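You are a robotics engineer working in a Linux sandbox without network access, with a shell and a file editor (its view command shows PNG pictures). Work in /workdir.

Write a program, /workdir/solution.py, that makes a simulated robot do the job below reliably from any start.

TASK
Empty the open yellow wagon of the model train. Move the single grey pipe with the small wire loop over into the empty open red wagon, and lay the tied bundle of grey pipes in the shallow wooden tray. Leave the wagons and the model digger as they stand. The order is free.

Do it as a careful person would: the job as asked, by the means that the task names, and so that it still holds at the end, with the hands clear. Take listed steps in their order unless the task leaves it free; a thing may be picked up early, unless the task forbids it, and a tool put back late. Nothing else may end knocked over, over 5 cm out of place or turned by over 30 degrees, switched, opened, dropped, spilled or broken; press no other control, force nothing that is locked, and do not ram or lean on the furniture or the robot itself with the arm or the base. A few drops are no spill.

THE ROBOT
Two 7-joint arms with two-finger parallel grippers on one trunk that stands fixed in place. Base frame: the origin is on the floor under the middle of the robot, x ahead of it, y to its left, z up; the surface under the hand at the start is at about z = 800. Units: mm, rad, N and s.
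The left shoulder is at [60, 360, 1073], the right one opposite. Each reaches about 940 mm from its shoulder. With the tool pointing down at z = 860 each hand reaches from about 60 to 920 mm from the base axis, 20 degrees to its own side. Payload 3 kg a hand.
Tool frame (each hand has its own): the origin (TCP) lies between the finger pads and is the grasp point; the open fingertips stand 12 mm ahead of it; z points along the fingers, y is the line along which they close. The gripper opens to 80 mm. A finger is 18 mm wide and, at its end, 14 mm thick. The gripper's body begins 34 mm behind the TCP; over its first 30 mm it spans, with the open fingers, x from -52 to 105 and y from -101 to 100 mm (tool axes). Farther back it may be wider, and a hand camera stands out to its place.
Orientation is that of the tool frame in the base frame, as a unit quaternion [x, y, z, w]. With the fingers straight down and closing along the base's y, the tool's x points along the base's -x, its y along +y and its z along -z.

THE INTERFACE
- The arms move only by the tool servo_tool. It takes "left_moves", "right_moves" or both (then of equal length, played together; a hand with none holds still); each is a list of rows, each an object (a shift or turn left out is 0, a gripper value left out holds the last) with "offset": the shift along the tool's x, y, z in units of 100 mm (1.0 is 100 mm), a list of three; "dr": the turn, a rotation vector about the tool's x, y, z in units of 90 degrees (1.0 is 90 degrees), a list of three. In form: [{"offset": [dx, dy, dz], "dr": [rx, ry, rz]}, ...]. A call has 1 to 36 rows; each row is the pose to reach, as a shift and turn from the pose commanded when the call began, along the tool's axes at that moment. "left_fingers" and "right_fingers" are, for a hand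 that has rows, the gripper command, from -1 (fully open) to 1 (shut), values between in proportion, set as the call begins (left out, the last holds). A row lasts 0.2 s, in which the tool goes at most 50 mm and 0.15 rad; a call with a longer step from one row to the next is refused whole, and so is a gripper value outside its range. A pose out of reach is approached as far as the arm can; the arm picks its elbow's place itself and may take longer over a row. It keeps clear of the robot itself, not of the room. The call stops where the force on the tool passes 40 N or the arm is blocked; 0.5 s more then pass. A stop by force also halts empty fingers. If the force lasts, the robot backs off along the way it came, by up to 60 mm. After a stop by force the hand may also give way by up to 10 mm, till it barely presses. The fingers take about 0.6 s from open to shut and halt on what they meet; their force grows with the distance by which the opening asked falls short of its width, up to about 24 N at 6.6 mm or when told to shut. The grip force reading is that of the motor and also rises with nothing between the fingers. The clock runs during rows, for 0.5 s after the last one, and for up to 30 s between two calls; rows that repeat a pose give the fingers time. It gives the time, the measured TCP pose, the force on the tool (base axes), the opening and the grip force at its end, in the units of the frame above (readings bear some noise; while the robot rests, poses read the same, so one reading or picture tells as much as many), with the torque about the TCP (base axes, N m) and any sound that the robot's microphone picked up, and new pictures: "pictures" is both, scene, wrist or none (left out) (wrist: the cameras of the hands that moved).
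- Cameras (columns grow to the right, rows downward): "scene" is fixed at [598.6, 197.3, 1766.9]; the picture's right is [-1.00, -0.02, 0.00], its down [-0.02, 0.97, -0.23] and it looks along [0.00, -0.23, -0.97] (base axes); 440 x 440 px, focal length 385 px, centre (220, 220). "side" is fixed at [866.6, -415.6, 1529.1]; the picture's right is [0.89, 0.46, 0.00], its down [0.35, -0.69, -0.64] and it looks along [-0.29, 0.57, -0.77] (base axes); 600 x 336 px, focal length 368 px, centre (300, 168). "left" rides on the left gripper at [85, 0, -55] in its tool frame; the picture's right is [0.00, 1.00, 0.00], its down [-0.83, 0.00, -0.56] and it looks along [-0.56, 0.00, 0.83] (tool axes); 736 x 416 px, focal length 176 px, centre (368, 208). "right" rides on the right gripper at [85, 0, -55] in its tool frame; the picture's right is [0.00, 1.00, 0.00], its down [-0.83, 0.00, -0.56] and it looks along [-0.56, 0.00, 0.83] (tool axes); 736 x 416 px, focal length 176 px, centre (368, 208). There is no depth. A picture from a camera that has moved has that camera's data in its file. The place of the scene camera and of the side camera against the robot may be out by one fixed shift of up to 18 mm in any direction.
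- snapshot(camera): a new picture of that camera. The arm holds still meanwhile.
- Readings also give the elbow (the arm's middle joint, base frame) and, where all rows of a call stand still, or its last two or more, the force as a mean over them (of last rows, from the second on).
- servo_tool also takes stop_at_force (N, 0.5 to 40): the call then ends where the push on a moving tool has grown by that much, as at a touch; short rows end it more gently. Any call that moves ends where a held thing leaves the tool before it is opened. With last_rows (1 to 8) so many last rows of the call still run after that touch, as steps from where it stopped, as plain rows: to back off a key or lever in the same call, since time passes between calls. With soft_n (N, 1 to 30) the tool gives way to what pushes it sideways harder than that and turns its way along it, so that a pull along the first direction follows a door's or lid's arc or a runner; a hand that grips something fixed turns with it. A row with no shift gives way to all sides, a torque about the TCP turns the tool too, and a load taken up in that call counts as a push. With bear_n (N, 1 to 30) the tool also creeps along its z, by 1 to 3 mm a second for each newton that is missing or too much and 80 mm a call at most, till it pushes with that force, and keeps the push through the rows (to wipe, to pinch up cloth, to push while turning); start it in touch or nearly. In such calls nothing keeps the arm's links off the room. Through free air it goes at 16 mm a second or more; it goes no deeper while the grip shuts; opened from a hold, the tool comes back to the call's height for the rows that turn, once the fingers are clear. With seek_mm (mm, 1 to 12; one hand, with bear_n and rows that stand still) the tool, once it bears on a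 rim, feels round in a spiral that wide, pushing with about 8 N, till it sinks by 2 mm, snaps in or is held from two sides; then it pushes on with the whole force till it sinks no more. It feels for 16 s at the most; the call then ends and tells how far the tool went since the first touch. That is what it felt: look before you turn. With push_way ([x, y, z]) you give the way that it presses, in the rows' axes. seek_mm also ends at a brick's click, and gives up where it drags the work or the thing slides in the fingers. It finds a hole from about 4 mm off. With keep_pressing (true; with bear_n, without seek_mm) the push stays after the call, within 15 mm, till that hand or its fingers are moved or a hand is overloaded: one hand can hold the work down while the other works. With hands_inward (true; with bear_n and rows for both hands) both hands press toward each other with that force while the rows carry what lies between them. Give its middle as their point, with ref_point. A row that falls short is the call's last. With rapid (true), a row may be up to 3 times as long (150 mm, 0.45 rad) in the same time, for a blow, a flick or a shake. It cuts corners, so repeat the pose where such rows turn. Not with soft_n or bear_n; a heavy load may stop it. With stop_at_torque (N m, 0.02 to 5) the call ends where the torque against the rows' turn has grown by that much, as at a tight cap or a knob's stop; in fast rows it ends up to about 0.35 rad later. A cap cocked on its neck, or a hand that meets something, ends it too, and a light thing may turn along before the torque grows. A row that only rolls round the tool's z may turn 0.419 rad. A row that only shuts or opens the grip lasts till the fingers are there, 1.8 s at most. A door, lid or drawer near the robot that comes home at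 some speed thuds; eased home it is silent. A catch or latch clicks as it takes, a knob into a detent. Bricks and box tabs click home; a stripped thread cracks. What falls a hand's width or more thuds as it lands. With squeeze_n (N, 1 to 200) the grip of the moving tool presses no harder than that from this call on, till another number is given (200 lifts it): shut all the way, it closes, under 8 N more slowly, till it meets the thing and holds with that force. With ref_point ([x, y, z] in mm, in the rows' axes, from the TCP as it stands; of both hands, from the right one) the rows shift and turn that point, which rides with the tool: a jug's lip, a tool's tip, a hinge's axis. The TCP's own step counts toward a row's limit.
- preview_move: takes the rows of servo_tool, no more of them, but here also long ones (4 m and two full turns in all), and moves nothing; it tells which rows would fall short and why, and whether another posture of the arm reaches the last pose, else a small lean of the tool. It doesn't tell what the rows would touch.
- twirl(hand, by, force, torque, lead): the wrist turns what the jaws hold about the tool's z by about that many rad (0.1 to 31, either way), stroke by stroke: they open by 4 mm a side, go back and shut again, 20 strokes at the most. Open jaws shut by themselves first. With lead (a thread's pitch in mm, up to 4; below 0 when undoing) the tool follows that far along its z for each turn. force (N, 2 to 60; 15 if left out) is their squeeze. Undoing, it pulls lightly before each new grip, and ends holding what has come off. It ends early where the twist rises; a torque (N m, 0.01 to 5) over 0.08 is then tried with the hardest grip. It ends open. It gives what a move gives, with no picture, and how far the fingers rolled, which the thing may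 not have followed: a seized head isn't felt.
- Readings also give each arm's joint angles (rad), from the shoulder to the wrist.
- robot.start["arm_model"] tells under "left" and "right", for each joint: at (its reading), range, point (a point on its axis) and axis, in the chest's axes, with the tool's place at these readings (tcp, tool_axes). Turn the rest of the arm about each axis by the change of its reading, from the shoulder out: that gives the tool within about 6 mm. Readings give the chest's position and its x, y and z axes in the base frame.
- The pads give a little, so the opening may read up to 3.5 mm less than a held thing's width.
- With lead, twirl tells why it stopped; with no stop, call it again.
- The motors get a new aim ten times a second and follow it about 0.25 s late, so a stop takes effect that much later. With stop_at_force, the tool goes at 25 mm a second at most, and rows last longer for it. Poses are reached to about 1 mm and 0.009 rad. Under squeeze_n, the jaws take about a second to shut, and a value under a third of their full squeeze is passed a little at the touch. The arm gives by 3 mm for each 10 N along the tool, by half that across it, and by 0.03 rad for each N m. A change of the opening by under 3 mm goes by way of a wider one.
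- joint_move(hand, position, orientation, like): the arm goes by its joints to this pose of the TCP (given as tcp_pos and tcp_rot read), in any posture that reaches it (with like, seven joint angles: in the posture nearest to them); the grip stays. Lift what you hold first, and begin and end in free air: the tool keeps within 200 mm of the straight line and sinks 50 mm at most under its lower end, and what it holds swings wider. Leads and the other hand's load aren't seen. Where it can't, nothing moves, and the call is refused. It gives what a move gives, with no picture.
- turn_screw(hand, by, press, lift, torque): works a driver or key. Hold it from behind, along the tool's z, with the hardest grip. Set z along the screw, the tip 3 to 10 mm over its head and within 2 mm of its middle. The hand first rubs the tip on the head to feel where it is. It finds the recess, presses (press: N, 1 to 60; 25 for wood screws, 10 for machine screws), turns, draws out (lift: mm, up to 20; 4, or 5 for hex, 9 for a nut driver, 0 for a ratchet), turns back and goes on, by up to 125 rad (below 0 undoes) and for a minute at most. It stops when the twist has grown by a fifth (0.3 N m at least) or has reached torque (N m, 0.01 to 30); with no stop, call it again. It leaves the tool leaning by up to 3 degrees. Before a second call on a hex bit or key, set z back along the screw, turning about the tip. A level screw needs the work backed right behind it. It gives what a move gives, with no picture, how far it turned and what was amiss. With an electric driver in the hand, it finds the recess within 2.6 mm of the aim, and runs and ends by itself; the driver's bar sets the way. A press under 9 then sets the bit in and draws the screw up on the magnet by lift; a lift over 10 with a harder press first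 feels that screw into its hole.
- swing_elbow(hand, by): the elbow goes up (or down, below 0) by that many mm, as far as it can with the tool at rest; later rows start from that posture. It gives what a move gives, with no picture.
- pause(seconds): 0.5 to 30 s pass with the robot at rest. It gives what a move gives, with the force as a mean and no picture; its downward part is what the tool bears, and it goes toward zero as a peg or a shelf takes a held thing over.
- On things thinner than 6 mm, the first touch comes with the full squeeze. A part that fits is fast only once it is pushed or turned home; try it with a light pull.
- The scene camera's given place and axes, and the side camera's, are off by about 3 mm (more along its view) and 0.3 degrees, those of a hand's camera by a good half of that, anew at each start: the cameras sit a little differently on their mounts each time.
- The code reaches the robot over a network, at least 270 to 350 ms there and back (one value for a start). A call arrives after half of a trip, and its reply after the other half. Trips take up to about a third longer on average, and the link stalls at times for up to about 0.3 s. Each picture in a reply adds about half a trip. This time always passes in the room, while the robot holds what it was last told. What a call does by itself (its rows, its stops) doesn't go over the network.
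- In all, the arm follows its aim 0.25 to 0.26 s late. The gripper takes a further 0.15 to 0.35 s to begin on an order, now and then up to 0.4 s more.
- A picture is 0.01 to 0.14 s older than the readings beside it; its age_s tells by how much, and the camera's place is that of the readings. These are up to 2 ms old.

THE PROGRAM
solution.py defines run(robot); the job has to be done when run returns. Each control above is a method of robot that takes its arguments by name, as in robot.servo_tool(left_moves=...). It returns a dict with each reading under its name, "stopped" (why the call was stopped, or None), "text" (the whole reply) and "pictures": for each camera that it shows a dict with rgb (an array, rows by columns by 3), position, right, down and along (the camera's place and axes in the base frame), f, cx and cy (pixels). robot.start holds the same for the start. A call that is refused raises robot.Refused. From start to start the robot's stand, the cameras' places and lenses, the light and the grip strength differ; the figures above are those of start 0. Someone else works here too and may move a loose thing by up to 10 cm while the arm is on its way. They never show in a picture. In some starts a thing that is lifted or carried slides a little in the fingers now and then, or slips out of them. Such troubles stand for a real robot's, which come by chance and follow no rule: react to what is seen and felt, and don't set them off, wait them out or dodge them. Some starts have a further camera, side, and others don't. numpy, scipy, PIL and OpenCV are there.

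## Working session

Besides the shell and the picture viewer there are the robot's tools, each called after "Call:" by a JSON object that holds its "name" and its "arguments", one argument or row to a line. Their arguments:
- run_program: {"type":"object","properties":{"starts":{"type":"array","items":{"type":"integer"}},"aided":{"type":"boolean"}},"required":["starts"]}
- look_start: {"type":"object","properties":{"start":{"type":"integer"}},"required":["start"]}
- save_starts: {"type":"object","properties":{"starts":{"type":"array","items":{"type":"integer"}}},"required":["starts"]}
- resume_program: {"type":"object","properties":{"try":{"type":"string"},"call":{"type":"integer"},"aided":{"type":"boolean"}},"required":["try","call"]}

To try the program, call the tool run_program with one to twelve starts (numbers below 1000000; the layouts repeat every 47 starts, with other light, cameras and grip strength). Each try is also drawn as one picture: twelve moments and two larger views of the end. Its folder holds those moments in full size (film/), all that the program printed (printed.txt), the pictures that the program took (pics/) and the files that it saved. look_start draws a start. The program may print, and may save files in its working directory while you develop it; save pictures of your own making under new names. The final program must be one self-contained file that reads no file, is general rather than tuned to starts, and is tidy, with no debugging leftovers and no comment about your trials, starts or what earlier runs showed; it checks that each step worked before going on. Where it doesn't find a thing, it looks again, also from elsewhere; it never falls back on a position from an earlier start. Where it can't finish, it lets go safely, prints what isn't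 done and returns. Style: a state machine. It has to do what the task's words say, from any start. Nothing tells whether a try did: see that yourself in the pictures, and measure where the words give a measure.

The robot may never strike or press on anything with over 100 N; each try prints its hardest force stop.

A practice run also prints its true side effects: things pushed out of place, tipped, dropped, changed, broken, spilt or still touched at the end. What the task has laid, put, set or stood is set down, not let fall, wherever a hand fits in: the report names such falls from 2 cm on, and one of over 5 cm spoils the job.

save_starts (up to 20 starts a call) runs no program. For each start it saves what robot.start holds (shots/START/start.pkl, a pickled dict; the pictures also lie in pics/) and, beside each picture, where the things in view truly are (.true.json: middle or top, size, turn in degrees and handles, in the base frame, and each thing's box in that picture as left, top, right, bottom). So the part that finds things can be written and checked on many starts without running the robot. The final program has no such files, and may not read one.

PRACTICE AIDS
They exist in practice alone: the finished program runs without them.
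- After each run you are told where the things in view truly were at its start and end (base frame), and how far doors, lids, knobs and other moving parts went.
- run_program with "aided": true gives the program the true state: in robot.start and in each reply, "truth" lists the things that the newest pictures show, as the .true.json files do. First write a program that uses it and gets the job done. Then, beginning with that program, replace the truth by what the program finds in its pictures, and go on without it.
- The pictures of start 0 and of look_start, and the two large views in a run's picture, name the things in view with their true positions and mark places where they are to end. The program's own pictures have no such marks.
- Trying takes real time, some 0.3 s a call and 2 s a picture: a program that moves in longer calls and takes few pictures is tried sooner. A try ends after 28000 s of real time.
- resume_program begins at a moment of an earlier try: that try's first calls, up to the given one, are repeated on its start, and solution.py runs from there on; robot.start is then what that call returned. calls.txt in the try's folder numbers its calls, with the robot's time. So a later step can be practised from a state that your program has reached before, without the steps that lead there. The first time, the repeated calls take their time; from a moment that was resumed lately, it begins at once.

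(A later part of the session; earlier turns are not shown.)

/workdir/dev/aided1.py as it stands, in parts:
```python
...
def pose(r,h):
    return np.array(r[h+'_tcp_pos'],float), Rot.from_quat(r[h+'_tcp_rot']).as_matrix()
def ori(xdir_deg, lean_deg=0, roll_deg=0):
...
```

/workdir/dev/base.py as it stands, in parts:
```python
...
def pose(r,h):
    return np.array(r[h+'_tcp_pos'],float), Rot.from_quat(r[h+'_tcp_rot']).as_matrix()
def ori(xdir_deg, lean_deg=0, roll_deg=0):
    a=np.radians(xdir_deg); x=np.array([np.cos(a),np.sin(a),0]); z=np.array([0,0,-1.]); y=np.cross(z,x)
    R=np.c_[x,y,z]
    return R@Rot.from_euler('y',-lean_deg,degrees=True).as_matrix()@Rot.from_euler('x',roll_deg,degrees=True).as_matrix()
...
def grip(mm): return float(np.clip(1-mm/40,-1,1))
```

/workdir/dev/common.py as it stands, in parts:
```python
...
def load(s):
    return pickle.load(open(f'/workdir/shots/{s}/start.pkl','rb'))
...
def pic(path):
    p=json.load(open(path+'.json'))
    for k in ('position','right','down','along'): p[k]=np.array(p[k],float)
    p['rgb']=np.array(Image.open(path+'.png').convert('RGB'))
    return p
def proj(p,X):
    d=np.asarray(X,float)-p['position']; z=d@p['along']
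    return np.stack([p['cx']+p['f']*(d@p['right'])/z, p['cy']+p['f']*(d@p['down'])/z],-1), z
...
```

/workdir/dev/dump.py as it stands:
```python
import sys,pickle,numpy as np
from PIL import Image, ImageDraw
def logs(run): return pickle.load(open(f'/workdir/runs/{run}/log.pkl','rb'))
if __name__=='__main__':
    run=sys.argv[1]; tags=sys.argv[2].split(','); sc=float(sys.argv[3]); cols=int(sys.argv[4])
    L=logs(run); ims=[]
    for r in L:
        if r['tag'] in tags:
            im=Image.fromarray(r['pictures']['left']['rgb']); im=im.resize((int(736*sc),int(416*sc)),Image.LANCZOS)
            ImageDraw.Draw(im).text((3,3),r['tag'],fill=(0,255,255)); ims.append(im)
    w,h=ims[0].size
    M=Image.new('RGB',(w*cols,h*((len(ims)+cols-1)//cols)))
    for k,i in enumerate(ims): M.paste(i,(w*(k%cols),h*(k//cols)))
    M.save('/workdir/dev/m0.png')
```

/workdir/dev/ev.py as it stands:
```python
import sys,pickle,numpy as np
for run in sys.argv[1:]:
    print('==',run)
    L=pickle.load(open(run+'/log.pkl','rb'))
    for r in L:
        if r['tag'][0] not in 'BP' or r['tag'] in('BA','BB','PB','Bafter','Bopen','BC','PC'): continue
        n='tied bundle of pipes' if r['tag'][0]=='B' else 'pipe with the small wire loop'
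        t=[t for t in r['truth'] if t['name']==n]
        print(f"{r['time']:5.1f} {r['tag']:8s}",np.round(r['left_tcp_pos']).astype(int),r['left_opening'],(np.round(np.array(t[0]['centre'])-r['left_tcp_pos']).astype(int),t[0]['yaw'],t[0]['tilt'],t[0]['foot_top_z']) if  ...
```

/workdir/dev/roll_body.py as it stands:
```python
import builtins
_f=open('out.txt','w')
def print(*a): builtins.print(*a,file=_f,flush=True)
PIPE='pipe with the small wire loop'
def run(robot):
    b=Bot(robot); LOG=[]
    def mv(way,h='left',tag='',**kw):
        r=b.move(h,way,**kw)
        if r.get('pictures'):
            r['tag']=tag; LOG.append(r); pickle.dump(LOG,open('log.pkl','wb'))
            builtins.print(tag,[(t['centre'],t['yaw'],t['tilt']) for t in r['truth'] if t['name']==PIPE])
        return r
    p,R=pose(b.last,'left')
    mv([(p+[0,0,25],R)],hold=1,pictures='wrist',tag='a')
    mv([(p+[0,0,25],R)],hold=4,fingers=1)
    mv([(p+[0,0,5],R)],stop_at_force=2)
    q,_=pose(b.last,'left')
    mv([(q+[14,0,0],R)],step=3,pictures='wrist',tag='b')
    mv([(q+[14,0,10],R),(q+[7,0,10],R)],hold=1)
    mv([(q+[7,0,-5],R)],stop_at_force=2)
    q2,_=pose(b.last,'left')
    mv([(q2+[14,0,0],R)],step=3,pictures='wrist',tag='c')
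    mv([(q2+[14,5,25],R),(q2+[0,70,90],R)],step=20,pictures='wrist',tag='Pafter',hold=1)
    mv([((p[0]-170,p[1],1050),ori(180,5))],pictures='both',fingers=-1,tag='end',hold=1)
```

```bash
cd /workdir; python3 - <<'E'
s=open('dev/roll_body.py').read()
i=s.index("    p,R=pose(b.last,'left')")
s=s[:i]+'''    p,R=pose(b.last,'left'); x0=p[0]+8; y=p[1]+6
    for k in range(2):
        Q=ori(90,12,-33)
        mv([((x0+14,y,895),Q)],hold=1,step=15)
        mv([((x0+14,y,860),Q)],stop_at_force=2,pictures='wrist',tag='down')
        q,_=pose(b.last,'left')
        mv([(q,Q)],hold=3,fingers=grip(30))
        r=mv([(q-Q[:,2]*30,Q),((x0,y,900),R)],step=10,hold=1,pictures='wrist',tag='up')
        if k==1: break
        c=[t for t in r['truth'] if t['name']==PIPE][0]['centre']
        Q=ori(90,12,4)
        mv([((c[0]-3,y,895),Q)],hold=1,fingers=grip(34))
        mv([((c[0]-3,y,869),Q)],stop_at_force=2,hold=1)
        q,_=pose(b.last,'left')
        mv([(q,Q)],hold=4,fingers=1)
        mv([(q+[0,0,25],Q)],step=8,pictures='wrist',tag='lift')
    q2,_=pose(b.last,'left')
    mv([(q2+[0,70,70],R)],step=20,pictures='wrist',tag='Pafter',hold=1)
    mv([((p[0]-170,p[1],1050),ori(180,5))],pictures='both',fingers=-1,tag='end',hold=1)
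'''
open('dev/roll_body.py','w').write(s)
E
cat dev/base.py dev/roll_body.py > solution.py
```

```text
(no output)
```

Call:
{"name": "resume_program", "arguments": {
  "try": "006_start2",
  "call": 29,
  "aided": true
}}

```text
start 2: the program ran to its end; ended at 96 s after 14 calls; force stops 0; side effects: none; picture: runs/009_start2/film.png
truly, at the start (base frame, mm): pipe with the small wire loop middle [663.0, 245.0, 871.0], turned -90.0 degrees; red wagon bed top [644.0, -76.0, 852.0], turned -90.0 degrees; tied bundle of pipes middle [627.0, 233.0, 872.0], turned -90.0 degrees; pipe tray top [400.0, -100.0, 803.0], turned -90.0 degrees; servo push rod middle [700.0, -82.0, 1043.0], turned to 0.0 degrees (shut 0.0, open 80.0); servo horn middle [721.0, -86.0, 1061.0], turned to -0.0 degrees (shut 0.0, open 80.0); digger stick middle [721.0, -73.0, 1053.0], turned to -0.0 degrees (shut 0.0, open 28.0); bucket rocker middle [682.0, -63.0, 1019.0], turned to -0.0 degrees (shut 0.0, open 80.0); bucket link middle [670.0, -60.0, 1012.0], turned to 0.0 degrees (shut 0.0, open 80.0); digger coupler middle [677.0, -61.0, 996.0], turned to -0.0 degrees (shut 0.0, open 22.0); lifting hook middle [658.0, -57.0, 983.0], turned to -0.0 degrees (shut 0.0, open 70.0); brown digger bucket middle [681.0, -63.0, 969.0], turned -117.0 degrees; digger boom middle [767.0, -84.0, 991.0], turned to 20.0 degrees (shut 0.0, open 24.0); red wagon coupling loop middle [644.0, -221.0, 833.0], turned to -0.0 degrees (shut 0.0, open 50.0); red wagon first wheelset middle [644.0, -191.0, 823.0], turned to 0.0 degrees (shut 0.0, open 360.0); red wagon second wheelset middle [644.0, -138.0, 823.0], turned to 0.0 degrees (shut 0.0, open 360.0)
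truly, at the end (base frame, mm): pipe with the small wire loop middle [670.0, -64.0, 870.0], turned -88.0 degrees; red wagon bed top [641.0, -83.0, 851.0], turned -88.0 degrees; tied bundle of pipes middle [399.0, -100.0, 824.0], turned -90.0 degrees; pipe tray top [400.0, -100.0, 803.0], turned -90.0 degrees; bucket link middle [670.0, -60.0, 1012.0], turned to 0.0 degrees (shut 0.0, open 80.0); digger coupler middle [677.0, -61.0, 996.0], turned to -0.0 degrees (shut 0.0, open 22.0); bucket rocker middle [682.0, -63.0, 1019.0], turned to -0.0 degrees (shut 0.0, open 80.0); brown digger bucket middle [681.0, -63.0, 969.0], turned -117.0 degrees; servo push rod middle [700.0, -82.0, 1043.0], turned to 0.0 degrees (shut 0.0, open 80.0); digger stick middle [721.0, -73.0, 1053.0], turned to -0.0 degrees (shut 0.0, open 28.0); pipe tray middle [400.0, -100.0, 810.0], turned -90.0 degrees; red wagon middle [641.0, -82.0, 839.0], turned -88.0 degrees; red wagon fourth wheelset middle [637.0, 31.0, 820.0], turned to -1.5 degrees (shut 0.0, open 360.0); yellow wagon coupling loop middle [644.0, 82.0, 833.0], turned to -0.0 degrees (shut 0.0, open 50.0); yellow wagon first wheelset middle [644.0, 113.0, 823.0], turned to -2.0 degrees (shut 0.0, open 360.0); digger boom middle [767.0, -84.0, 991.0], turned to 20.0 degrees (shut 0.0, open 24.0)
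truly, parts that move: servo push rod turns from 0 (shut) to 80 (open) degrees: 0 at the start, 0 to 0 on the way, 0 at the end; servo horn turns from 0 (shut) to 80 (open) degrees: -0 at the start, -0 to -0 on the way, -0 at the end; digger stick turns from 0 (shut) to 28 (open) degrees: -0 at the start, -0 to -0 on the way, -0 at the end; bucket rocker turns from 0 (shut) to 80 (open) degrees: -0 at the start, -0 to -0 on the way, -0 at the end; bucket link turns from 0 (shut) to 80 (open) degrees: 0 at the start, 0 to 0 on the way, 0 at the end; digger coupler turns from 0 (shut) to 22 (open) degrees: -0 at the start, -0 to -0 on the way, -0 at the end; lifting hook turns from 0 (shut) to 70 (open) degrees: -0 at the start, -0 to -0 on the way, -0 at the end; digger boom turns from 0 (shut) to 24 (open) degrees: 20 at the start, 20 to 20 on the way, 20 at the end
down [([663.0, -60.0, 882.0], -84.0, 31)]
up [([670.0, -59.0, 871.0], -90.0, 0)]
lift [([669.0, -64.0, 869.0], -87.0, 2)]
down [([670.0, -64.0, 870.0], -88.0, 1)]
up [([670.0, -64.0, 870.0], -88.0, 1)]
Pafter [([670.0, -64.0, 870.0], -88.0, 1)]
end [([670.0, -64.0, 870.0], -88.0, 1)]
```

```bash
cd /workdir; python3 dev/ev.py runs/006_start8 runs/006_start13 runs/006_start16 | grep -v ' B'; tail -3 runs/006_start16/calls.txt runs/006_start13/calls.txt runs/006_start8/calls.txt; tail -n 3 runs/006_start16/calls.txt
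```

```text
== runs/006_start8
 46.0 PA       [620 244 997] 79.8 (array([  41,    1, -126]), -90.0, 0, [851.0, 891.0]) 
 54.6 Pnudged  [660 316 885] 30.5 (array([-28, -92, -14]), -90.0, 1, [851.0, 891.0]) : the force on the tool 
 57.8 Pgrip    [660 316 884] 0.0 (array([ -8, -92, -19]), -89.0, 72, [847.0, 883.0]) 
 59.9 Plift    [660 316 913] 0.0 (array([ -8, -92, -48]), -89.0, 72, [847.0, 883.0]) 
 62.1 Pslip    [ 659  317 1000] 0.0 (array([  -7,  -93, -135]), -89.0, 72, [847.0, 883.0]) 
 66.1 PA       [ 606  226 1001] 80.0 (array([  46,   -2, -136]), -89.0, 72, [847.0, 883.0]) 
== runs/006_start13
 47.2 PA       [720 195 999] 80.0 (array([  43,    0, -128]), -89.0, 0, [851.0, 891.0]) 
 55.4 Pnudged  [760 267 885] 29.8 (array([-27, -89, -14]), -92.0, 0, [851.0, 891.0]) : the force on the tool 
 58.8 Pgrip    [760 267 885] 0.2 (array([-13, -89, -14]), -92.0, 1, [851.0, 891.0]) 
 60.9 Plift    [761 268 912] 0.2 (array([-14, -90, -41]), -93.0, 0, [851.0, 891.0]) 
 63.1 Pslip    [ 759  268 1001] 0.2 (array([ -12,  -90, -130]), -93.0, 0, [851.0, 891.0]) 
 67.3 PA       [ 703  179 1001] 80.1 (array([  44,   -1, -130]), -93.0, 0, [851.0, 891.0]) 
 76.1 Pnudged  [746 250 878] 30.3 (array([  0, -72,  -8]), -92.0, 0, [851.0, 891.0]) 
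 79.7 Pgrip    [749 250 867] 20.1 (array([  0, -72,   4]), -90.0, 0, [852.0, 891.0]) 
 81.8 Plift    [749 251 897] 20.1 (array([  0, -71,   4]), -90.0, 0, [882.0, 921.0]) 
 84.7 Pcarry   [735  75 897] 20.1 (array([  0, -71,   4]), -90.0, 0, [881.0, 921.0]) 
 87.1 Pover    [737 -46 887] 20.1 (array([ -1, -72,   4]), -90.0, 0, [872.0, 911.0]) 
 89.5 Pdown    [737 -44 867] 20.1 (array([  0, -72,   4]), -90.0, 0, [851.0, 891.0]) : the force on the tool 
 93.8 Pafter   [737  26 958] 30.2 (array([   0, -141,  -87]), -90.0, 0, [851.0, 891.0]) 
== runs/006_start16
 44.8 PA       [672 198 999] 79.9 (array([  41,   -3, -128]), -90.0, 0, [851.0, 891.0]) 
 53.0 Pnudged  [711 268 885] 30.4 (array([-29, -85, -14]), -94.0, 2, [851.0, 891.0]) : the force on the tool 
 56.2 Pgrip    [712 267 885] 0.2 (array([-17, -86, -16]), -94.0, 38, [846.0, 892.0]) 
 58.2 Plift    [712 268 912] 0.2 (array([-18, -88, -43]), -94.0, 36, [846.0, 892.0]) 
 60.5 Pslip    [ 711  269 1004] 0.2 (array([ -17,  -88, -134]), -94.0, 36, [846.0, 892.0]) 
 64.2 PA       [650 181 998] 79.8 (array([  44,    0, -129]), -94.0, 36, [846.0, 892.0]) 
28 60.5 s servo_tool
29 64.2 s servo_tool
30 65.9 s servo_tooltail: option used in invalid context -- 3
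```

```bash
cd /workdir; tail -n 2 runs/006_start8/calls.txt; python3 - <<'E'
s=open('dev/roll_body.py').read()
i=s.index("    p,R=pose(b.last,'left')")
s=s[:i]+'''    x,y=648,298; R=ori(90,12)
    mv([((x-30,y-20,1000),ori(90))],pictures='wrist',hold=1,tag='PA')
    mv([((x,y-20,920),ori(90))],pictures='wrist',fingers=grip(40),hold=1,tag='PC')
    mv([((x,y,895),R)],hold=1)
    mv([((x,y,868),R)],stop_at_force=3,hold=1)
    p,_=pose(b.last,'left')
    mv([(p,R)],fingers=1,hold=4,pictures='wrist',tag='Pgrip')
    mv([(p+[0,0,35],R)],step=8,pictures='wrist',tag='Plift',hold=1)
    mv([((636,6,900),R)],step=25,pictures='wrist',tag='Pover',hold=1)
    mv([((636,6,860),R)],stop_at_force=2.5,pictures='wrist',tag='Pdown')
    p,_=pose(b.last,'left')
    mv([(p,R)],fingers=grip(30),hold=3)
    mv([(p+[0,5,25],R),(p+[0,70,90],R)],step=20,pictures='wrist',tag='Pafter',fingers=None,hold=1)
    mv([((p[0]-170,p[1],1050),ori(180,5))],pictures='both',fingers=-1,tag='end',hold=1)
'''
open('dev/roll_body.py','w').write(s)
E
cat dev/base.py dev/roll_body.py > solution.py
```

```text
29 66.1 s servo_tool
30 67.8 s servo_tool
```

Call:
{"name": "resume_program", "arguments": {
  "try": "006_start8",
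  "call": 29,
  "aided": true
}}

```text
start 8: the program ran to its end; ended at 92 s after 11 calls; force stops 0; side effects: looped pipe tipped; picture: runs/010_start8/film.png
truly, at the start (base frame, mm): pipe with the small wire loop middle [663.0, 245.0, 871.0], turned -90.0 degrees; red wagon bed top [644.0, -76.0, 852.0], turned -90.0 degrees; tied bundle of pipes middle [627.0, 233.0, 872.0], turned -90.0 degrees; pipe tray top [400.0, -100.0, 803.0], turned -90.0 degrees; bucket link middle [670.0, -60.0, 1012.0], turned to 0.0 degrees (shut 0.0, open 80.0); servo push rod middle [700.0, -82.0, 1043.0], turned to 0.0 degrees (shut 0.0, open 80.0); bucket rocker middle [682.0, -63.0, 1019.0], turned to -0.0 degrees (shut 0.0, open 80.0); lifting hook middle [658.0, -57.0, 983.0], turned to -0.0 degrees (shut 0.0, open 70.0); digger coupler middle [677.0, -61.0, 996.0], turned to -0.0 degrees (shut 0.0, open 22.0); servo horn middle [721.0, -86.0, 1061.0], turned to -0.0 degrees (shut 0.0, open 80.0); digger stick middle [721.0, -73.0, 1053.0], turned to -0.0 degrees (shut 0.0, open 28.0); brown digger bucket middle [681.0, -63.0, 969.0], turned -117.0 degrees; model yard hut middle [741.0, 264.0, 875.0], turned -90.0 degrees; yellow wagon middle [644.0, 228.0, 840.0], turned -90.0 degrees; stick push rod middle [756.0, -80.0, 1073.0], turned to 0.0 degrees (shut 0.0, open 80.0); stick servo horn middle [754.0, -81.0, 1048.0], turned to -0.0 degrees (shut 0.0, open 80.0)
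truly, at the end (base frame, mm): pipe with the small wire loop middle [644.0, -68.0, 865.0], turned -91.0 degrees; red wagon bed top [644.0, -77.0, 852.0], turned -90.0 degrees; tied bundle of pipes middle [403.0, -99.0, 824.0], turned -89.0 degrees; pipe tray top [400.0, -100.0, 803.0], turned -90.0 degrees; bucket link middle [670.0, -60.0, 1012.0], turned to 0.0 degrees (shut 0.0, open 80.0); digger coupler middle [677.0, -61.0, 996.0], turned to -0.0 degrees (shut 0.0, open 22.0); bucket rocker middle [682.0, -63.0, 1019.0], turned to -0.0 degrees (shut 0.0, open 80.0); brown digger bucket middle [681.0, -63.0, 969.0], turned -117.0 degrees; servo push rod middle [700.0, -82.0, 1043.0], turned to 0.0 degrees (shut 0.0, open 80.0); digger stick middle [721.0, -73.0, 1053.0], turned to -0.0 degrees (shut 0.0, open 28.0); servo horn middle [721.0, -86.0, 1061.0], turned to -0.0 degrees (shut 0.0, open 80.0); pipe tray middle [400.0, -100.0, 810.0], turned -90.0 degrees; red wagon middle [644.0, -76.0, 840.0], turned -90.0 degrees; yellow wagon coupling loop middle [643.0, 82.0, 833.0], turned to -0.0 degrees (shut 0.0, open 50.0); stick servo horn middle [754.0, -81.0, 1048.0], turned to -0.0 degrees (shut 0.0, open 80.0); stick push rod middle [756.0, -80.0, 1073.0], turned to 0.0 degrees (shut 0.0, open 80.0)
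truly, parts that move: bucket link turns from 0 (shut) to 80 (open) degrees: 0 at the start, 0 to 0 on the way, 0 at the end; servo push rod turns from 0 (shut) to 80 (open) degrees: 0 at the start, 0 to 0 on the way, 0 at the end; bucket rocker turns from 0 (shut) to 80 (open) degrees: -0 at the start, -0 to -0 on the way, -0 at the end; lifting hook turns from 0 (shut) to 70 (open) degrees: -0 at the start, -0 to -0 on the way, -0 at the end; digger coupler turns from 0 (shut) to 22 (open) degrees: -0 at the start, -0 to -0 on the way, -0 at the end; servo horn turns from 0 (shut) to 80 (open) degrees: -0 at the start, -0 to -0 on the way, -0 at the end; digger stick turns from 0 (shut) to 28 (open) degrees: -0 at the start, -0 to -0 on the way, -0 at the end; stick push rod turns from 0 (shut) to 80 (open) degrees: 0 at the start, 0 to 0 on the way, 0 at the end
PA [([652.0, 224.0, 865.0], -89.0, 72)]
PC [([652.0, 224.0, 865.0], -89.0, 72)]
Pgrip [([656.0, 223.0, 865.0], -91.0, 72)]
Plift [([656.0, 223.0, 900.0], -91.0, 72)]
Pover [([643.0, -69.0, 895.0], -91.0, 72)]
Pdown [([645.0, -67.0, 865.0], -91.0, 72)]
Pafter [([644.0, -68.0, 865.0], -91.0, 72)]
end [([644.0, -68.0, 865.0], -91.0, 72)]
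```

```bash
cd /workdir; python3 - <<'E'
import sys; sys.path.insert(0,'dev')
from dump import *
from common import *
ims=[]
def crop(r,label):
    p=r['pictures']['left']; p={k:(np.array(v,float) if k!='rgb' else v) for k,v in p.items()}
    t=[t for t in r['truth'] if t['name'].startswith('pipe with')]
    if not t: return
    c=np.array(t[0]['centre'])+[0,-88,0]
    uv,z=proj(p,c); s=45*176/z
    M=np.array([[s/120,0,uv[0]-s],[0,s/120,uv[1]-s]])
    im=cv2.warpAffine(p['rgb'],M,(240,240),flags=cv2.INTER_CUBIC|cv2.WARP_INVERSE_MAP)
    im=Image.fromarray(im); ImageDraw.Draw(im).text((3,3),f"{label} {r['tag']} d{z:.0f} t{t[0]['tilt']}",fill=(0,255,255)); ims.append(im)
for run,tags in (('006_start2','S3 S4 BC Bgrip Blift PA PB PC Plift Pafter end'),('006_start7','BC'),('006_start14','BC'),('010_start8','PA PC Plift end'),('006_start16','PA PB'),('006_start10','PB')):
    for r in logs(run):
        if r['tag'] in tags.split(): crop(r,run[4:])
M=Image.new('RGB',(240*6,240*((len(ims)+5)//6)))
for k,i in enumerate(ims): M.paste(i,(240*(k%6),240*(k//6)))
M.save('dev/m0.png')
E
```

```text
(no output)
```

View /workdir/dev/m0.png

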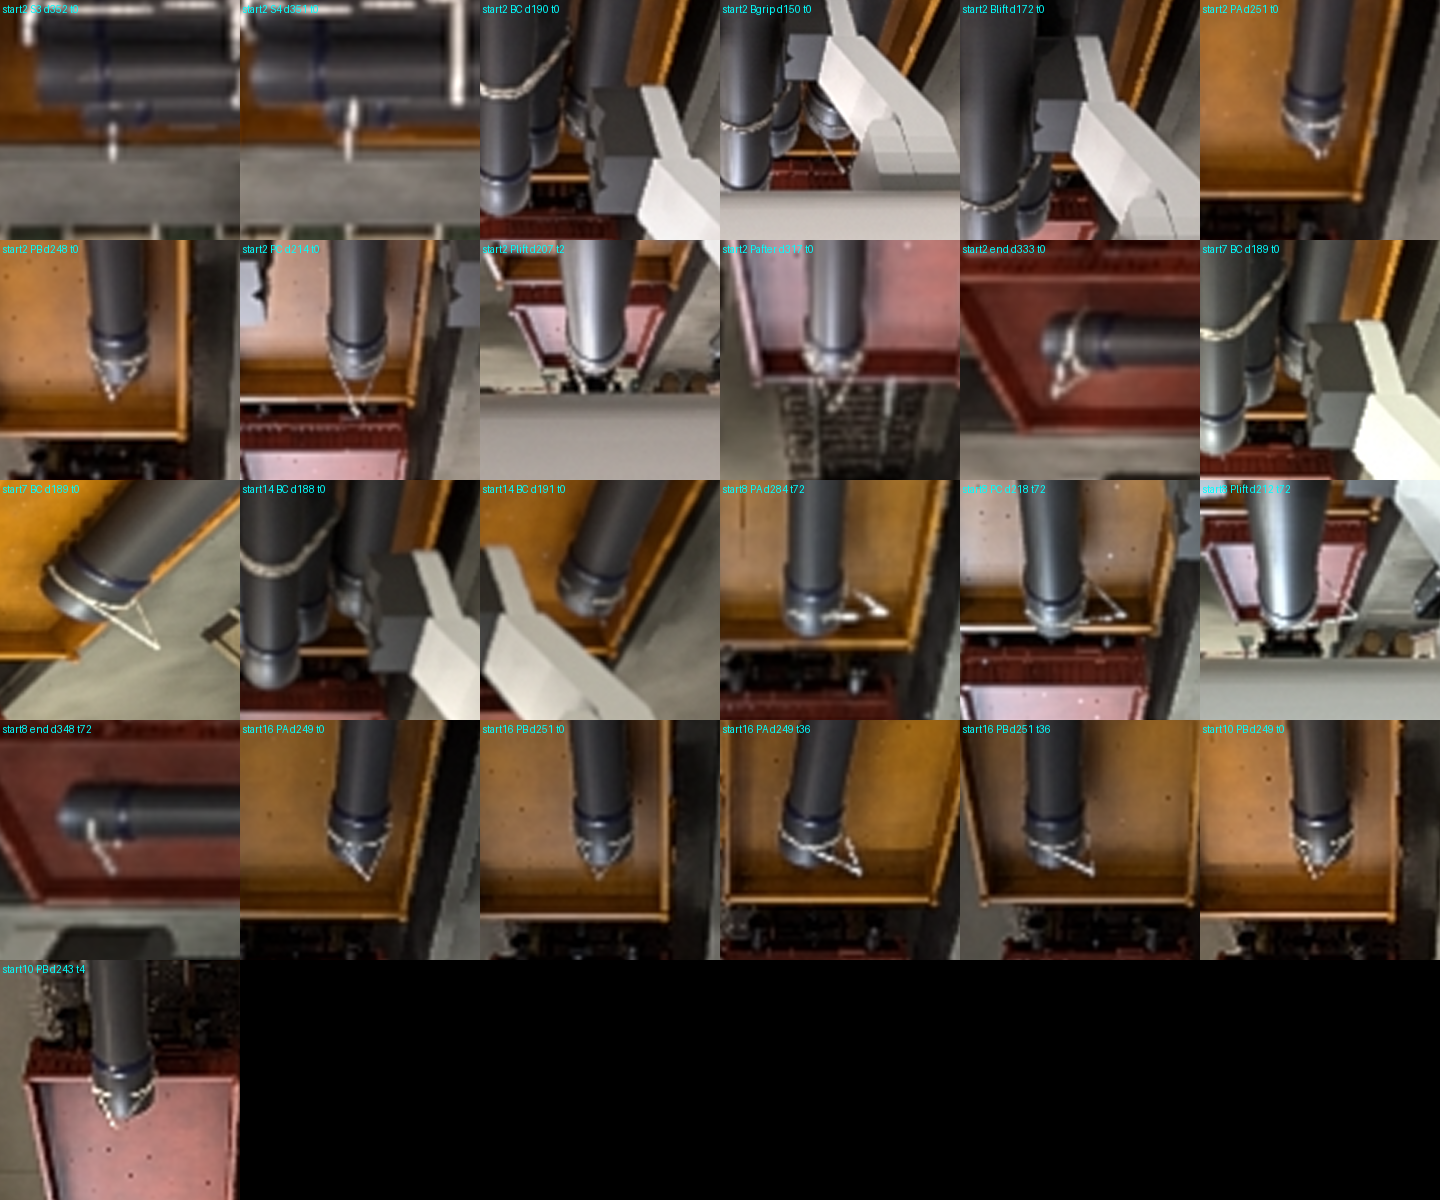

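```bash
cd /workdir; python3 - <<'E'
import sys; sys.path.insert(0,'dev')
from dump import *
from common import *
np.set_printoptions(precision=2,suppress=True,linewidth=200)
# per-picture chroma of the hand, the pipes and the table
for s in (2,3,4,5,7,8,10,11,13,14,15,16):
    out=[]
    for r in logs(f'006_start{s}'):
        if r['tag'] not in ('S0','S4','BA','BC','PA','Pover'): continue
        p=r['pictures']['left']; p={k:(np.array(v,float) if k!='rgb' else v) for k,v in p.items()}
        L=np.log(cv2.GaussianBlur(p['rgb'].astype('f4'),(0,0),1)+4)
        ch=lambda v:(v[0]-v[2],v[1]-(v[0]+v[2])/2,np.exp(v[1]))
        h=np.median(L[370:410,150:450].reshape(-1,3),0)
        t=[t for t in r['truth'] if t['name'].startswith('tied' if r['tag'][0]!='P' else 'pipe with')]
        if not t: continue
        c=np.array(t[0]['centre'])+([0,0,9] if r['tag'][0]!='P' else [0,0,-9])
        X=c+np.c_[np.zeros(30),np.linspace(-40,40,30),np.zeros(30)]
        uv=proj(p,X)[0].round().astype(int); v=np.median(L[uv[:,1].clip(0,415),uv[:,0]],0)
        out.append("%s h%+.2f %+.2f %3.0f p%+.2f %+.2f %3.0f"%(r['tag'][:2],*ch(h),*ch(v)))
    print(s,' | '.join(out[:5]))
E
```

```text
2 S0 h+0.11 -0.01 194 p+0.05 -0.03  84 | S4 h+0.12 -0.01 192 p+0.05 -0.02  90 | BA h+0.07 -0.01 234 p+0.04 -0.05  67 | BC h+0.07 -0.01 208 p+0.00 -0.05  56 | PA h+0.07 -0.01 224 p+0.03 -0.05  61
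3 S0 h+0.09 +0.00 184 p-0.01 -0.01  95 | S4 h+0.08 +0.00 193 p-0.02 -0.01  91 | BA h+0.01 +0.01 240 p+0.00 -0.02  82 | BC h+0.01 +0.01 222 p-0.02 -0.02  77 | PA h+0.01 +0.01 228 p+0.02 -0.02  84
4 S0 h+0.08 +0.00 200 p-0.00 -0.01  98 | S4 h+0.07 +0.00 190 p+0.00 -0.01  81 | BA h+0.01 +0.01 249 p-0.01 -0.02  74 | BC h+0.02 +0.01 224 p-0.05 -0.03  62 | PA h+0.00 +0.00 259 p-0.01 -0.02  85
5 S0 h+0.09 -0.02 156 p-0.00 -0.04  58 | S4 h+0.10 -0.02 139 p-0.01 -0.04  65 | BA h+0.03 -0.01 186 p+0.01 -0.05  58 | BC h+0.03 -0.01 163 p+0.02 -0.05  52 | PA h+0.03 -0.01 197 p+0.02 -0.05  62
7 S0 h+0.18 +0.04 186 p+0.10 +0.03  99 | S4 h+0.15 +0.04 214 p+0.10 +0.03  96 | BA h+0.03 +0.01 259 p+0.05 +0.02  84 | BC h+0.12 +0.05 241 p+0.04 +0.02  70 | BA h+0.14 +0.05 206 p+0.14 +0.04  55
8 S0 h+0.06 +0.02 198 p-0.06 +0.01  70 | S4 h+0.06 +0.02 198 p-0.05 +0.01  81 | BA h-0.02 +0.03 237 p-0.09 +0.00  60 | BC h-0.02 +0.02 240 p-0.09 +0.00  62 | PA h-0.01 +0.02 243 p-0.08 +0.00  62
10 S0 h+0.20 +0.01 170 p+0.08 -0.00  83 | S4 h+0.19 +0.01 179 p+0.08 -0.01  73 | BA h+0.09 +0.02 219 p+0.10 -0.01  69 | BC h+0.10 +0.02 204 p+0.08 -0.01  63 | PA h+0.09 +0.02 220 p+0.13 -0.01  78
11 S0 h+0.06 +0.01 188 p-0.01 -0.01  89 | S4 h+0.07 +0.01 161 p-0.02 -0.00  79 | BA h+0.01 +0.01 212 p-0.02 -0.02  65 | BC h+0.01 +0.01 209 p-0.06 -0.02  59 | PA h+0.01 +0.01 215 p+0.01 -0.02  72
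13 S0 h+0.12 +0.00 141 p+0.03 -0.01  91 | S4 h+0.10 +0.00 174 p+0.04 -0.01  89 | BA h+0.05 +0.01 216 p-0.03 -0.03  66 | BC h+0.05 +0.01 201 p-0.04 -0.03  58 | PA h+0.06 +0.01 208 p-0.02 -0.03  66
14 S0 h+0.16 +0.02 178 p+0.08 +0.00  73 | S4 h+0.16 +0.02 166 p+0.08 -0.00  65 | BA h+0.11 +0.02 206 p+0.11 -0.02  64 | BC h+0.12 +0.02 194 p+0.13 +0.00  66 | BA h+0.12 +0.02 195 p+0.15 +0.00  56
15 S0 h+0.10 +0.01 142 p+0.00 -0.00  64 | S4 h+0.09 +0.01 164 p+0.00 +0.00  75 | BA h+0.01 +0.02 201 p+0.01 -0.01  64 | BC h+0.02 +0.02 199 p-0.03 -0.00  58 | PA h+0.02 +0.02 217 p+0.02 -0.01  77
16 S0 h+0.06 -0.00 144 p-0.02 -0.01  69 | S4 h+0.05 -0.00 138 p-0.03 -0.02  59 | BA h-0.01 +0.01 191 p-0.03 -0.02  58 | BC h+0.00 +0.01 168 p-0.06 -0.02  48 | PA h-0.00 +0.01 180 p-0.02 -0.03  57
```

```bash
cd /workdir; cat > dev/see.py <<'E'
import cv2, numpy as np
def soft(x): return np.clip(0.5+x,0,1).astype('f4')
def hand_tint(pic):
    L=np.log(pic['rgb'][370:410,150:450].reshape(-1,3).astype('f4')+4)
    L=L[L.max(1)<np.log(250)]
    m=np.median(L-L.mean(1,keepdims=True),0); return m
def maps(pic,tint):
    L=np.log(cv2.GaussianBlur(pic['rgb'].astype('f4'),(0,0),0.7)+4)-tint
    a=L[...,0]-L[...,2]; g=L[...,1]-(L[...,0]+L[...,2])/2; v=L.mean(2)
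    return a,g,v
E
python3 - <<'E'
import sys; sys.path.insert(0,'dev')
from dump import *
from see import *
rows=[]
for run,i in (('006_start7',-2),('006_start14',-2),('006_start14',3),('006_start10',-1),('006_start5',-1)):
    L=logs(run); tint=hand_tint(L[0]['pictures']['left']); p=L[i]['pictures']['left']
    a,g,v=maps(p,tint)
    w=a+2*g
    f=lambda x,lo,hi: cv2.applyColorMap(np.clip((x-lo)/(hi-lo)*255,0,255).astype('u1'),cv2.COLORMAP_TURBO)[...,::-1]
    rows.append(np.hstack([x[:350,120:620] for x in (p['rgb'],f(w,-.3,.4),f(v,3,5.2))]))
Image.fromarray(np.vstack(rows)).save('dev/m0.png')
E
```

```text
(no output)
```

View /workdir/dev/m0.png

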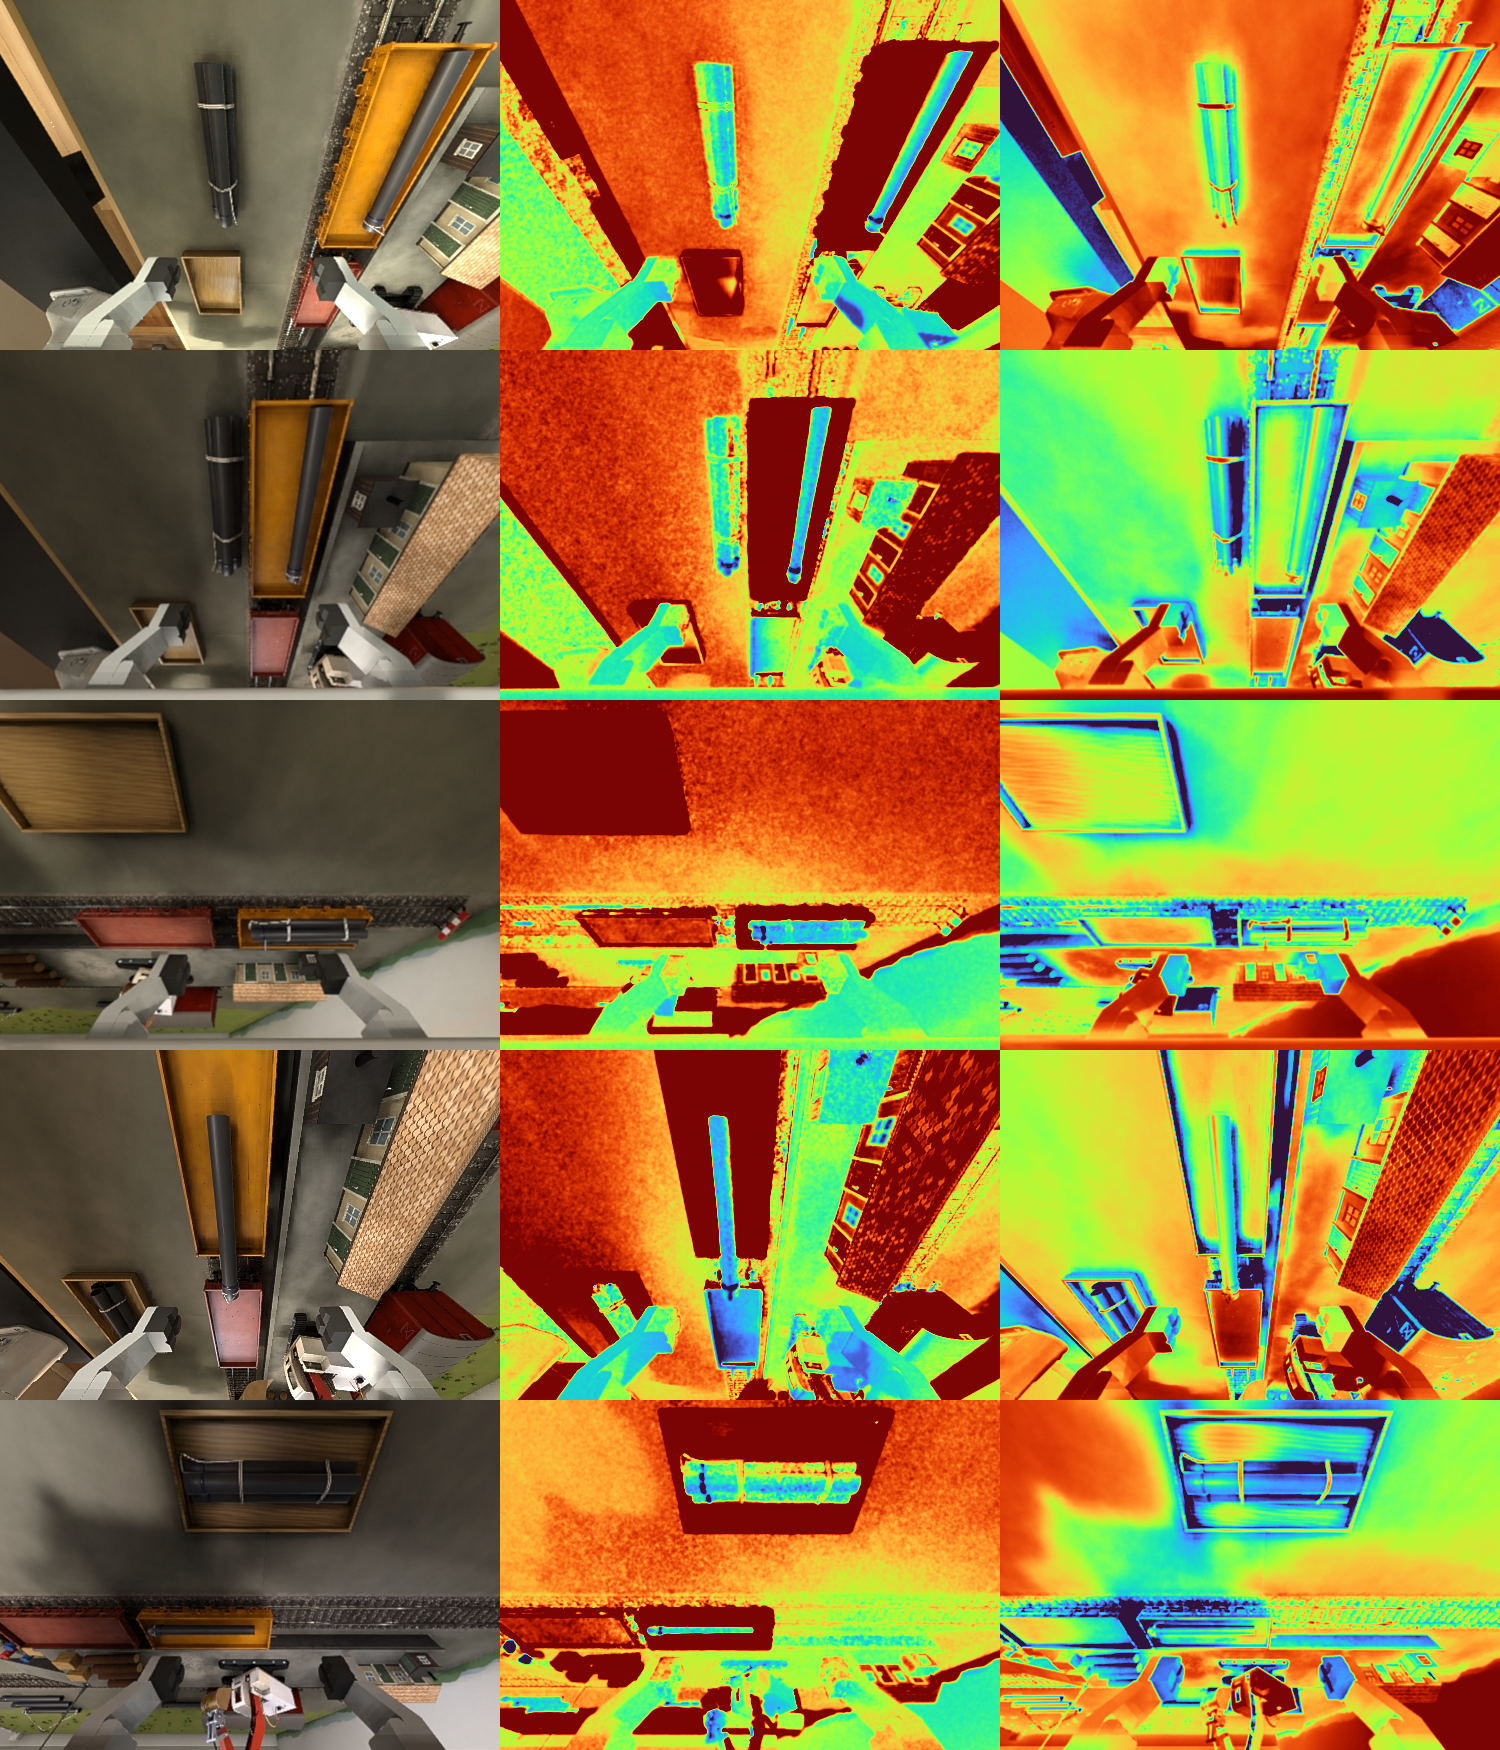

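```bash
cd /workdir; cat > dev/vis.py <<'E'
import cv2
import numpy as np
from scipy.spatial.transform import Rotation

TABLE = 800.0
RADIUS = 10.0


def frame(origin, yaw=0.0, pitch=0.0, roll=0.0):
    """A 4 x 4 pose from a point and three angles in degrees."""
    pose = np.eye(4)
    pose[:3, :3] = Rotation.from_euler("ZYX", [yaw, pitch, roll], degrees=True).as_matrix()
    pose[:3, 3] = origin
    return pose


def apply(pose, points):
    """Points (..., 3) given in a pose's axes, in the outer axes."""
    return np.asarray(points, float) @ pose[:3, :3].T + pose[:3, 3]


def corners(xs, ys, zs):
    return np.array([[x, y, z] for x in xs for y in ys for z in zs], float)


def ramp(values, zero, one):
    return np.clip((values - zero) / (one - zero), 0, 1)


def tool_pose(reply, hand="left"):
    pose = np.eye(4)
    pose[:3, :3] = Rotation.from_quat(reply[hand + "_tcp_rot"]).as_matrix()
    pose[:3, 3] = reply[hand + "_tcp_pos"]
    return pose


def colour_cast(picture):
    """The camera's cast, read off the white body of the hand at the picture's lower edge."""
    body = picture["rgb"][-45:-5, 150:-150].reshape(-1, 3).astype(float)
    logs = np.log(body[body.max(1) <= np.percentile(body.max(1), 50)] + 4)
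    return np.median(logs - logs.mean(1, keepdims=True), axis=0)


class View:
    """A picture of the left hand's camera as colour maps that can be read at points in space."""

    def __init__(self, reply, cast):
        picture = reply["pictures"]["left"]
        self.place = np.array(picture["position"], float)
        self.axes = np.array([picture[k] for k in ("right", "down", "along")], float)
        self.focal = picture["f"]
        self.centre = np.array([picture["cx"], picture["cy"]]) - 0.5
        rgb = cv2.GaussianBlur(picture["rgb"].astype(np.float32), (0, 0), 0.7) + 4
        rgb /= np.exp(cast).astype(np.float32)
        red, green, blue = np.log(rgb).transpose(2, 0, 1)
        warm, ruddy = green - blue, red - green
        self.maps = {
            "rgb": rgb,
            "blue": blue.copy(),
            "grey": ramp(np.maximum(warm, ruddy), 0.2, -0.02),
            "yellow": ramp(warm, 0.3, 1.0) * ramp(ruddy, 0.15, 0.3),
            "red": ramp(ruddy - warm, 0.05, 0.3),
            "wood": ramp(warm + ruddy, 0.35, 0.65) * ramp(warm, 1.0, 0.8) * ramp(warm - ruddy, -0.1, 0.05),
        }
        hidden = self.hand_outline(rgb.shape[:2], tool_pose(reply), reply["left_opening"])
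        for values in self.maps.values():
            values[hidden] = np.nan

    def hand_outline(self, shape, tool, opening):
        mask = np.zeros(shape, np.uint8)
        parts = [corners((-30, 33), (-100, 100), (-34.5,))]
        for side in (-1, 1):
            finger = np.r_[corners((-9, 10), (0, 15), (12.5, -5)), corners((-10, 11), (0, 27), (-34,))]
            parts.append((finger + [0, opening / 2, 0]) * [1, side, 1])
        for part in parts:
            hull = cv2.convexHull(self.pixels(apply(tool, part)).round().astype(np.int32))
            cv2.fillConvexPoly(mask, hull, 1)
        mask[mask[:, shape[1] // 2].argmax():] = 1
        return cv2.dilate(mask, np.ones((5, 5), np.uint8)) > 0

    def pixels(self, points):
        seen = (points - self.place) @ self.axes.T
        return seen[..., :2] * (self.focal / np.maximum(seen[..., 2:], 1.0)) + self.centre

    def read(self, name, points):
        """A map's values at points (n, ..., 3); NaN where the camera does not see."""
        pixels = self.pixels(points).astype(np.float32).reshape(len(points), -1, 2)
        values = cv2.remap(self.maps[name], pixels, None, cv2.INTER_LINEAR, borderValue=(np.nan,) * 3)
        return values.reshape(points.shape[:-1] + values.shape[2:])

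    def read_on(self, name, poses, points):
        """The same for points (n, ..., 3) given in the axes of n poses."""
        flat = np.broadcast_to(points, (len(poses),) + points.shape[1:]).reshape(len(poses), -1, 3)
        placed = flat @ poses[:, :3, :3].transpose(0, 2, 1) + poses[:, None, :3, 3]
        return self.read(name, placed.reshape((len(poses),) + points.shape[1:]))

    def eye(self, poses):
        """The camera's place in the axes of each pose."""
        return np.einsum("nji,nj->ni", poses[:, :3, :3], self.place - poses[:, :3, 3])


def average(values):
    """The mean for each pose; what is hidden counts as no evidence."""
    return np.nan_to_num(values).reshape(len(values), -1).mean(1)


def refine(model, views, pose, spread, rounds=16, count=120):
    """Shift and turn a model (spread: mm along, degrees about its x, y, z) till it fits the views best."""
    random = np.random.default_rng(0)
    mean, cover = np.zeros(6), np.eye(6)
    for _ in range(rounds):
        steps = random.multivariate_normal(mean, cover, count)
        steps[0] = mean
        moves = np.tile(np.eye(4), (count, 1, 1))
        moves[:, :3, 3] = (steps * spread)[:, :3]
        moves[:, :3, :3] = Rotation.from_rotvec((steps * spread)[:, 3:], degrees=True).as_matrix()
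        poses = pose @ moves
        scores = np.mean([model.score(view, poses) for view in views], axis=0)
        best = np.argsort(-scores)[:count // 7]
        cover = 0.5 * cover + 0.5 * (steps[best] - mean).T @ (steps[best] - mean) / len(best)
        mean = steps[best].mean(0)
    return poses[best[0]], scores[best[0]]


class Box:
    """An open box of one colour. Its origin is the middle of its bed; x runs along it."""

    def __init__(self, colour, length, width, wall, bed, rim, foot):
        self.colour, self.half, self.wall = colour, np.array([length, width]) / 2, wall
        self.bed, self.rim, self.foot = bed, rim, foot
        run = np.linspace(-0.9, 0.9, 14)
        sides = [(run, 0 * run + s) for s in (-1, 1)] + [(0 * run + s, run) for s in (-1, 1)]
        self.outline = np.concatenate([np.c_[x, y] for x, y in sides]) * self.half
        self.outward = np.repeat([[0, -1], [0, 1], [-1, 0], [1, 0]], len(run), axis=0)

    def score(self, view, poses):
        """How sharply the colour ends along the box's outline."""
        facing = ((view.eye(poses)[:, None, :2] - self.outline) * self.outward).sum(2) > 0
        gaps = np.array([[-1.0], [1.0]]) * [1.5, 4.0, 8.0]
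        points = np.empty((len(poses), len(self.outline), 2, 3, 3))
        points[..., :2] = self.outline[:, None, None] + self.outward[:, None, None] * gaps[..., None]
        points[..., 2] = np.where(facing, self.foot, self.rim)[..., None, None]
        values = view.read_on(self.colour, poses, points)
        return average(values[:, :, 0] - values[:, :, 1])


YELLOW = Box("yellow", 250, 94, 3, 52, 11, -3)
RED = Box("red", 250, 94, 3, 52, 11, -3)
TRAY = Box("wood", 250, 124, 6, 3, 17, -3)
E
cat > dev/data.py <<'E'
import sys,pickle; sys.path.insert(0,'/workdir/dev')
import numpy as np
from PIL import Image, ImageDraw
np.set_printoptions(precision=1,suppress=True,linewidth=200)
def logs(run): return pickle.load(open(f'/workdir/runs/{run}/log.pkl','rb'))
R6=[f'006_start{s}' for s in (2,3,4,5,7,8,10,11,13,14,15,16)]
def tr(r,name,top=False):
    t=[t for t in r['truth'] if t['name'].startswith(name) and (('top' in t)==top) and (top or 'size' in t)]
    return t[0] if t else None
def mont(ims,cols,out='/workdir/dev/m0.png'):
    ims=[Image.fromarray(i) if isinstance(i,np.ndarray) else i for i in ims]
    w=max(i.width for i in ims); h=max(i.height for i in ims)
    M=Image.new('RGB',(w*cols,h*((len(ims)+cols-1)//cols)))
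    for k,i in enumerate(ims): M.paste(i,(w*(k%cols),h*(k//cols)))
    M.save(out)
E
cd dev; python3 - <<'E'
from data import *
from vis import *
L=logs('006_start2'); cast=colour_cast(L[0]['pictures']['left'])
ims=[]
for r in L:
    if r['tag'] in ('S0','S3','BC','Plift'):
        v=View(r,cast); im=r['pictures']['left']['rgb'].copy()
        m=np.isnan(v.maps['grey']).astype('u1'); e=m-cv2.erode(m,np.ones((3,3),'u1')); im[e>0]=(0,255,255)
        c=np.nan_to_num(np.dstack([v.maps['red']+v.maps['yellow'],v.maps['yellow']+.6*v.maps['wood'],v.maps['grey']]))
        ims+=[im,(c.clip(0,1)*255).astype('u1')]
mont(ims,2)
E
```

```text
(no output)
```

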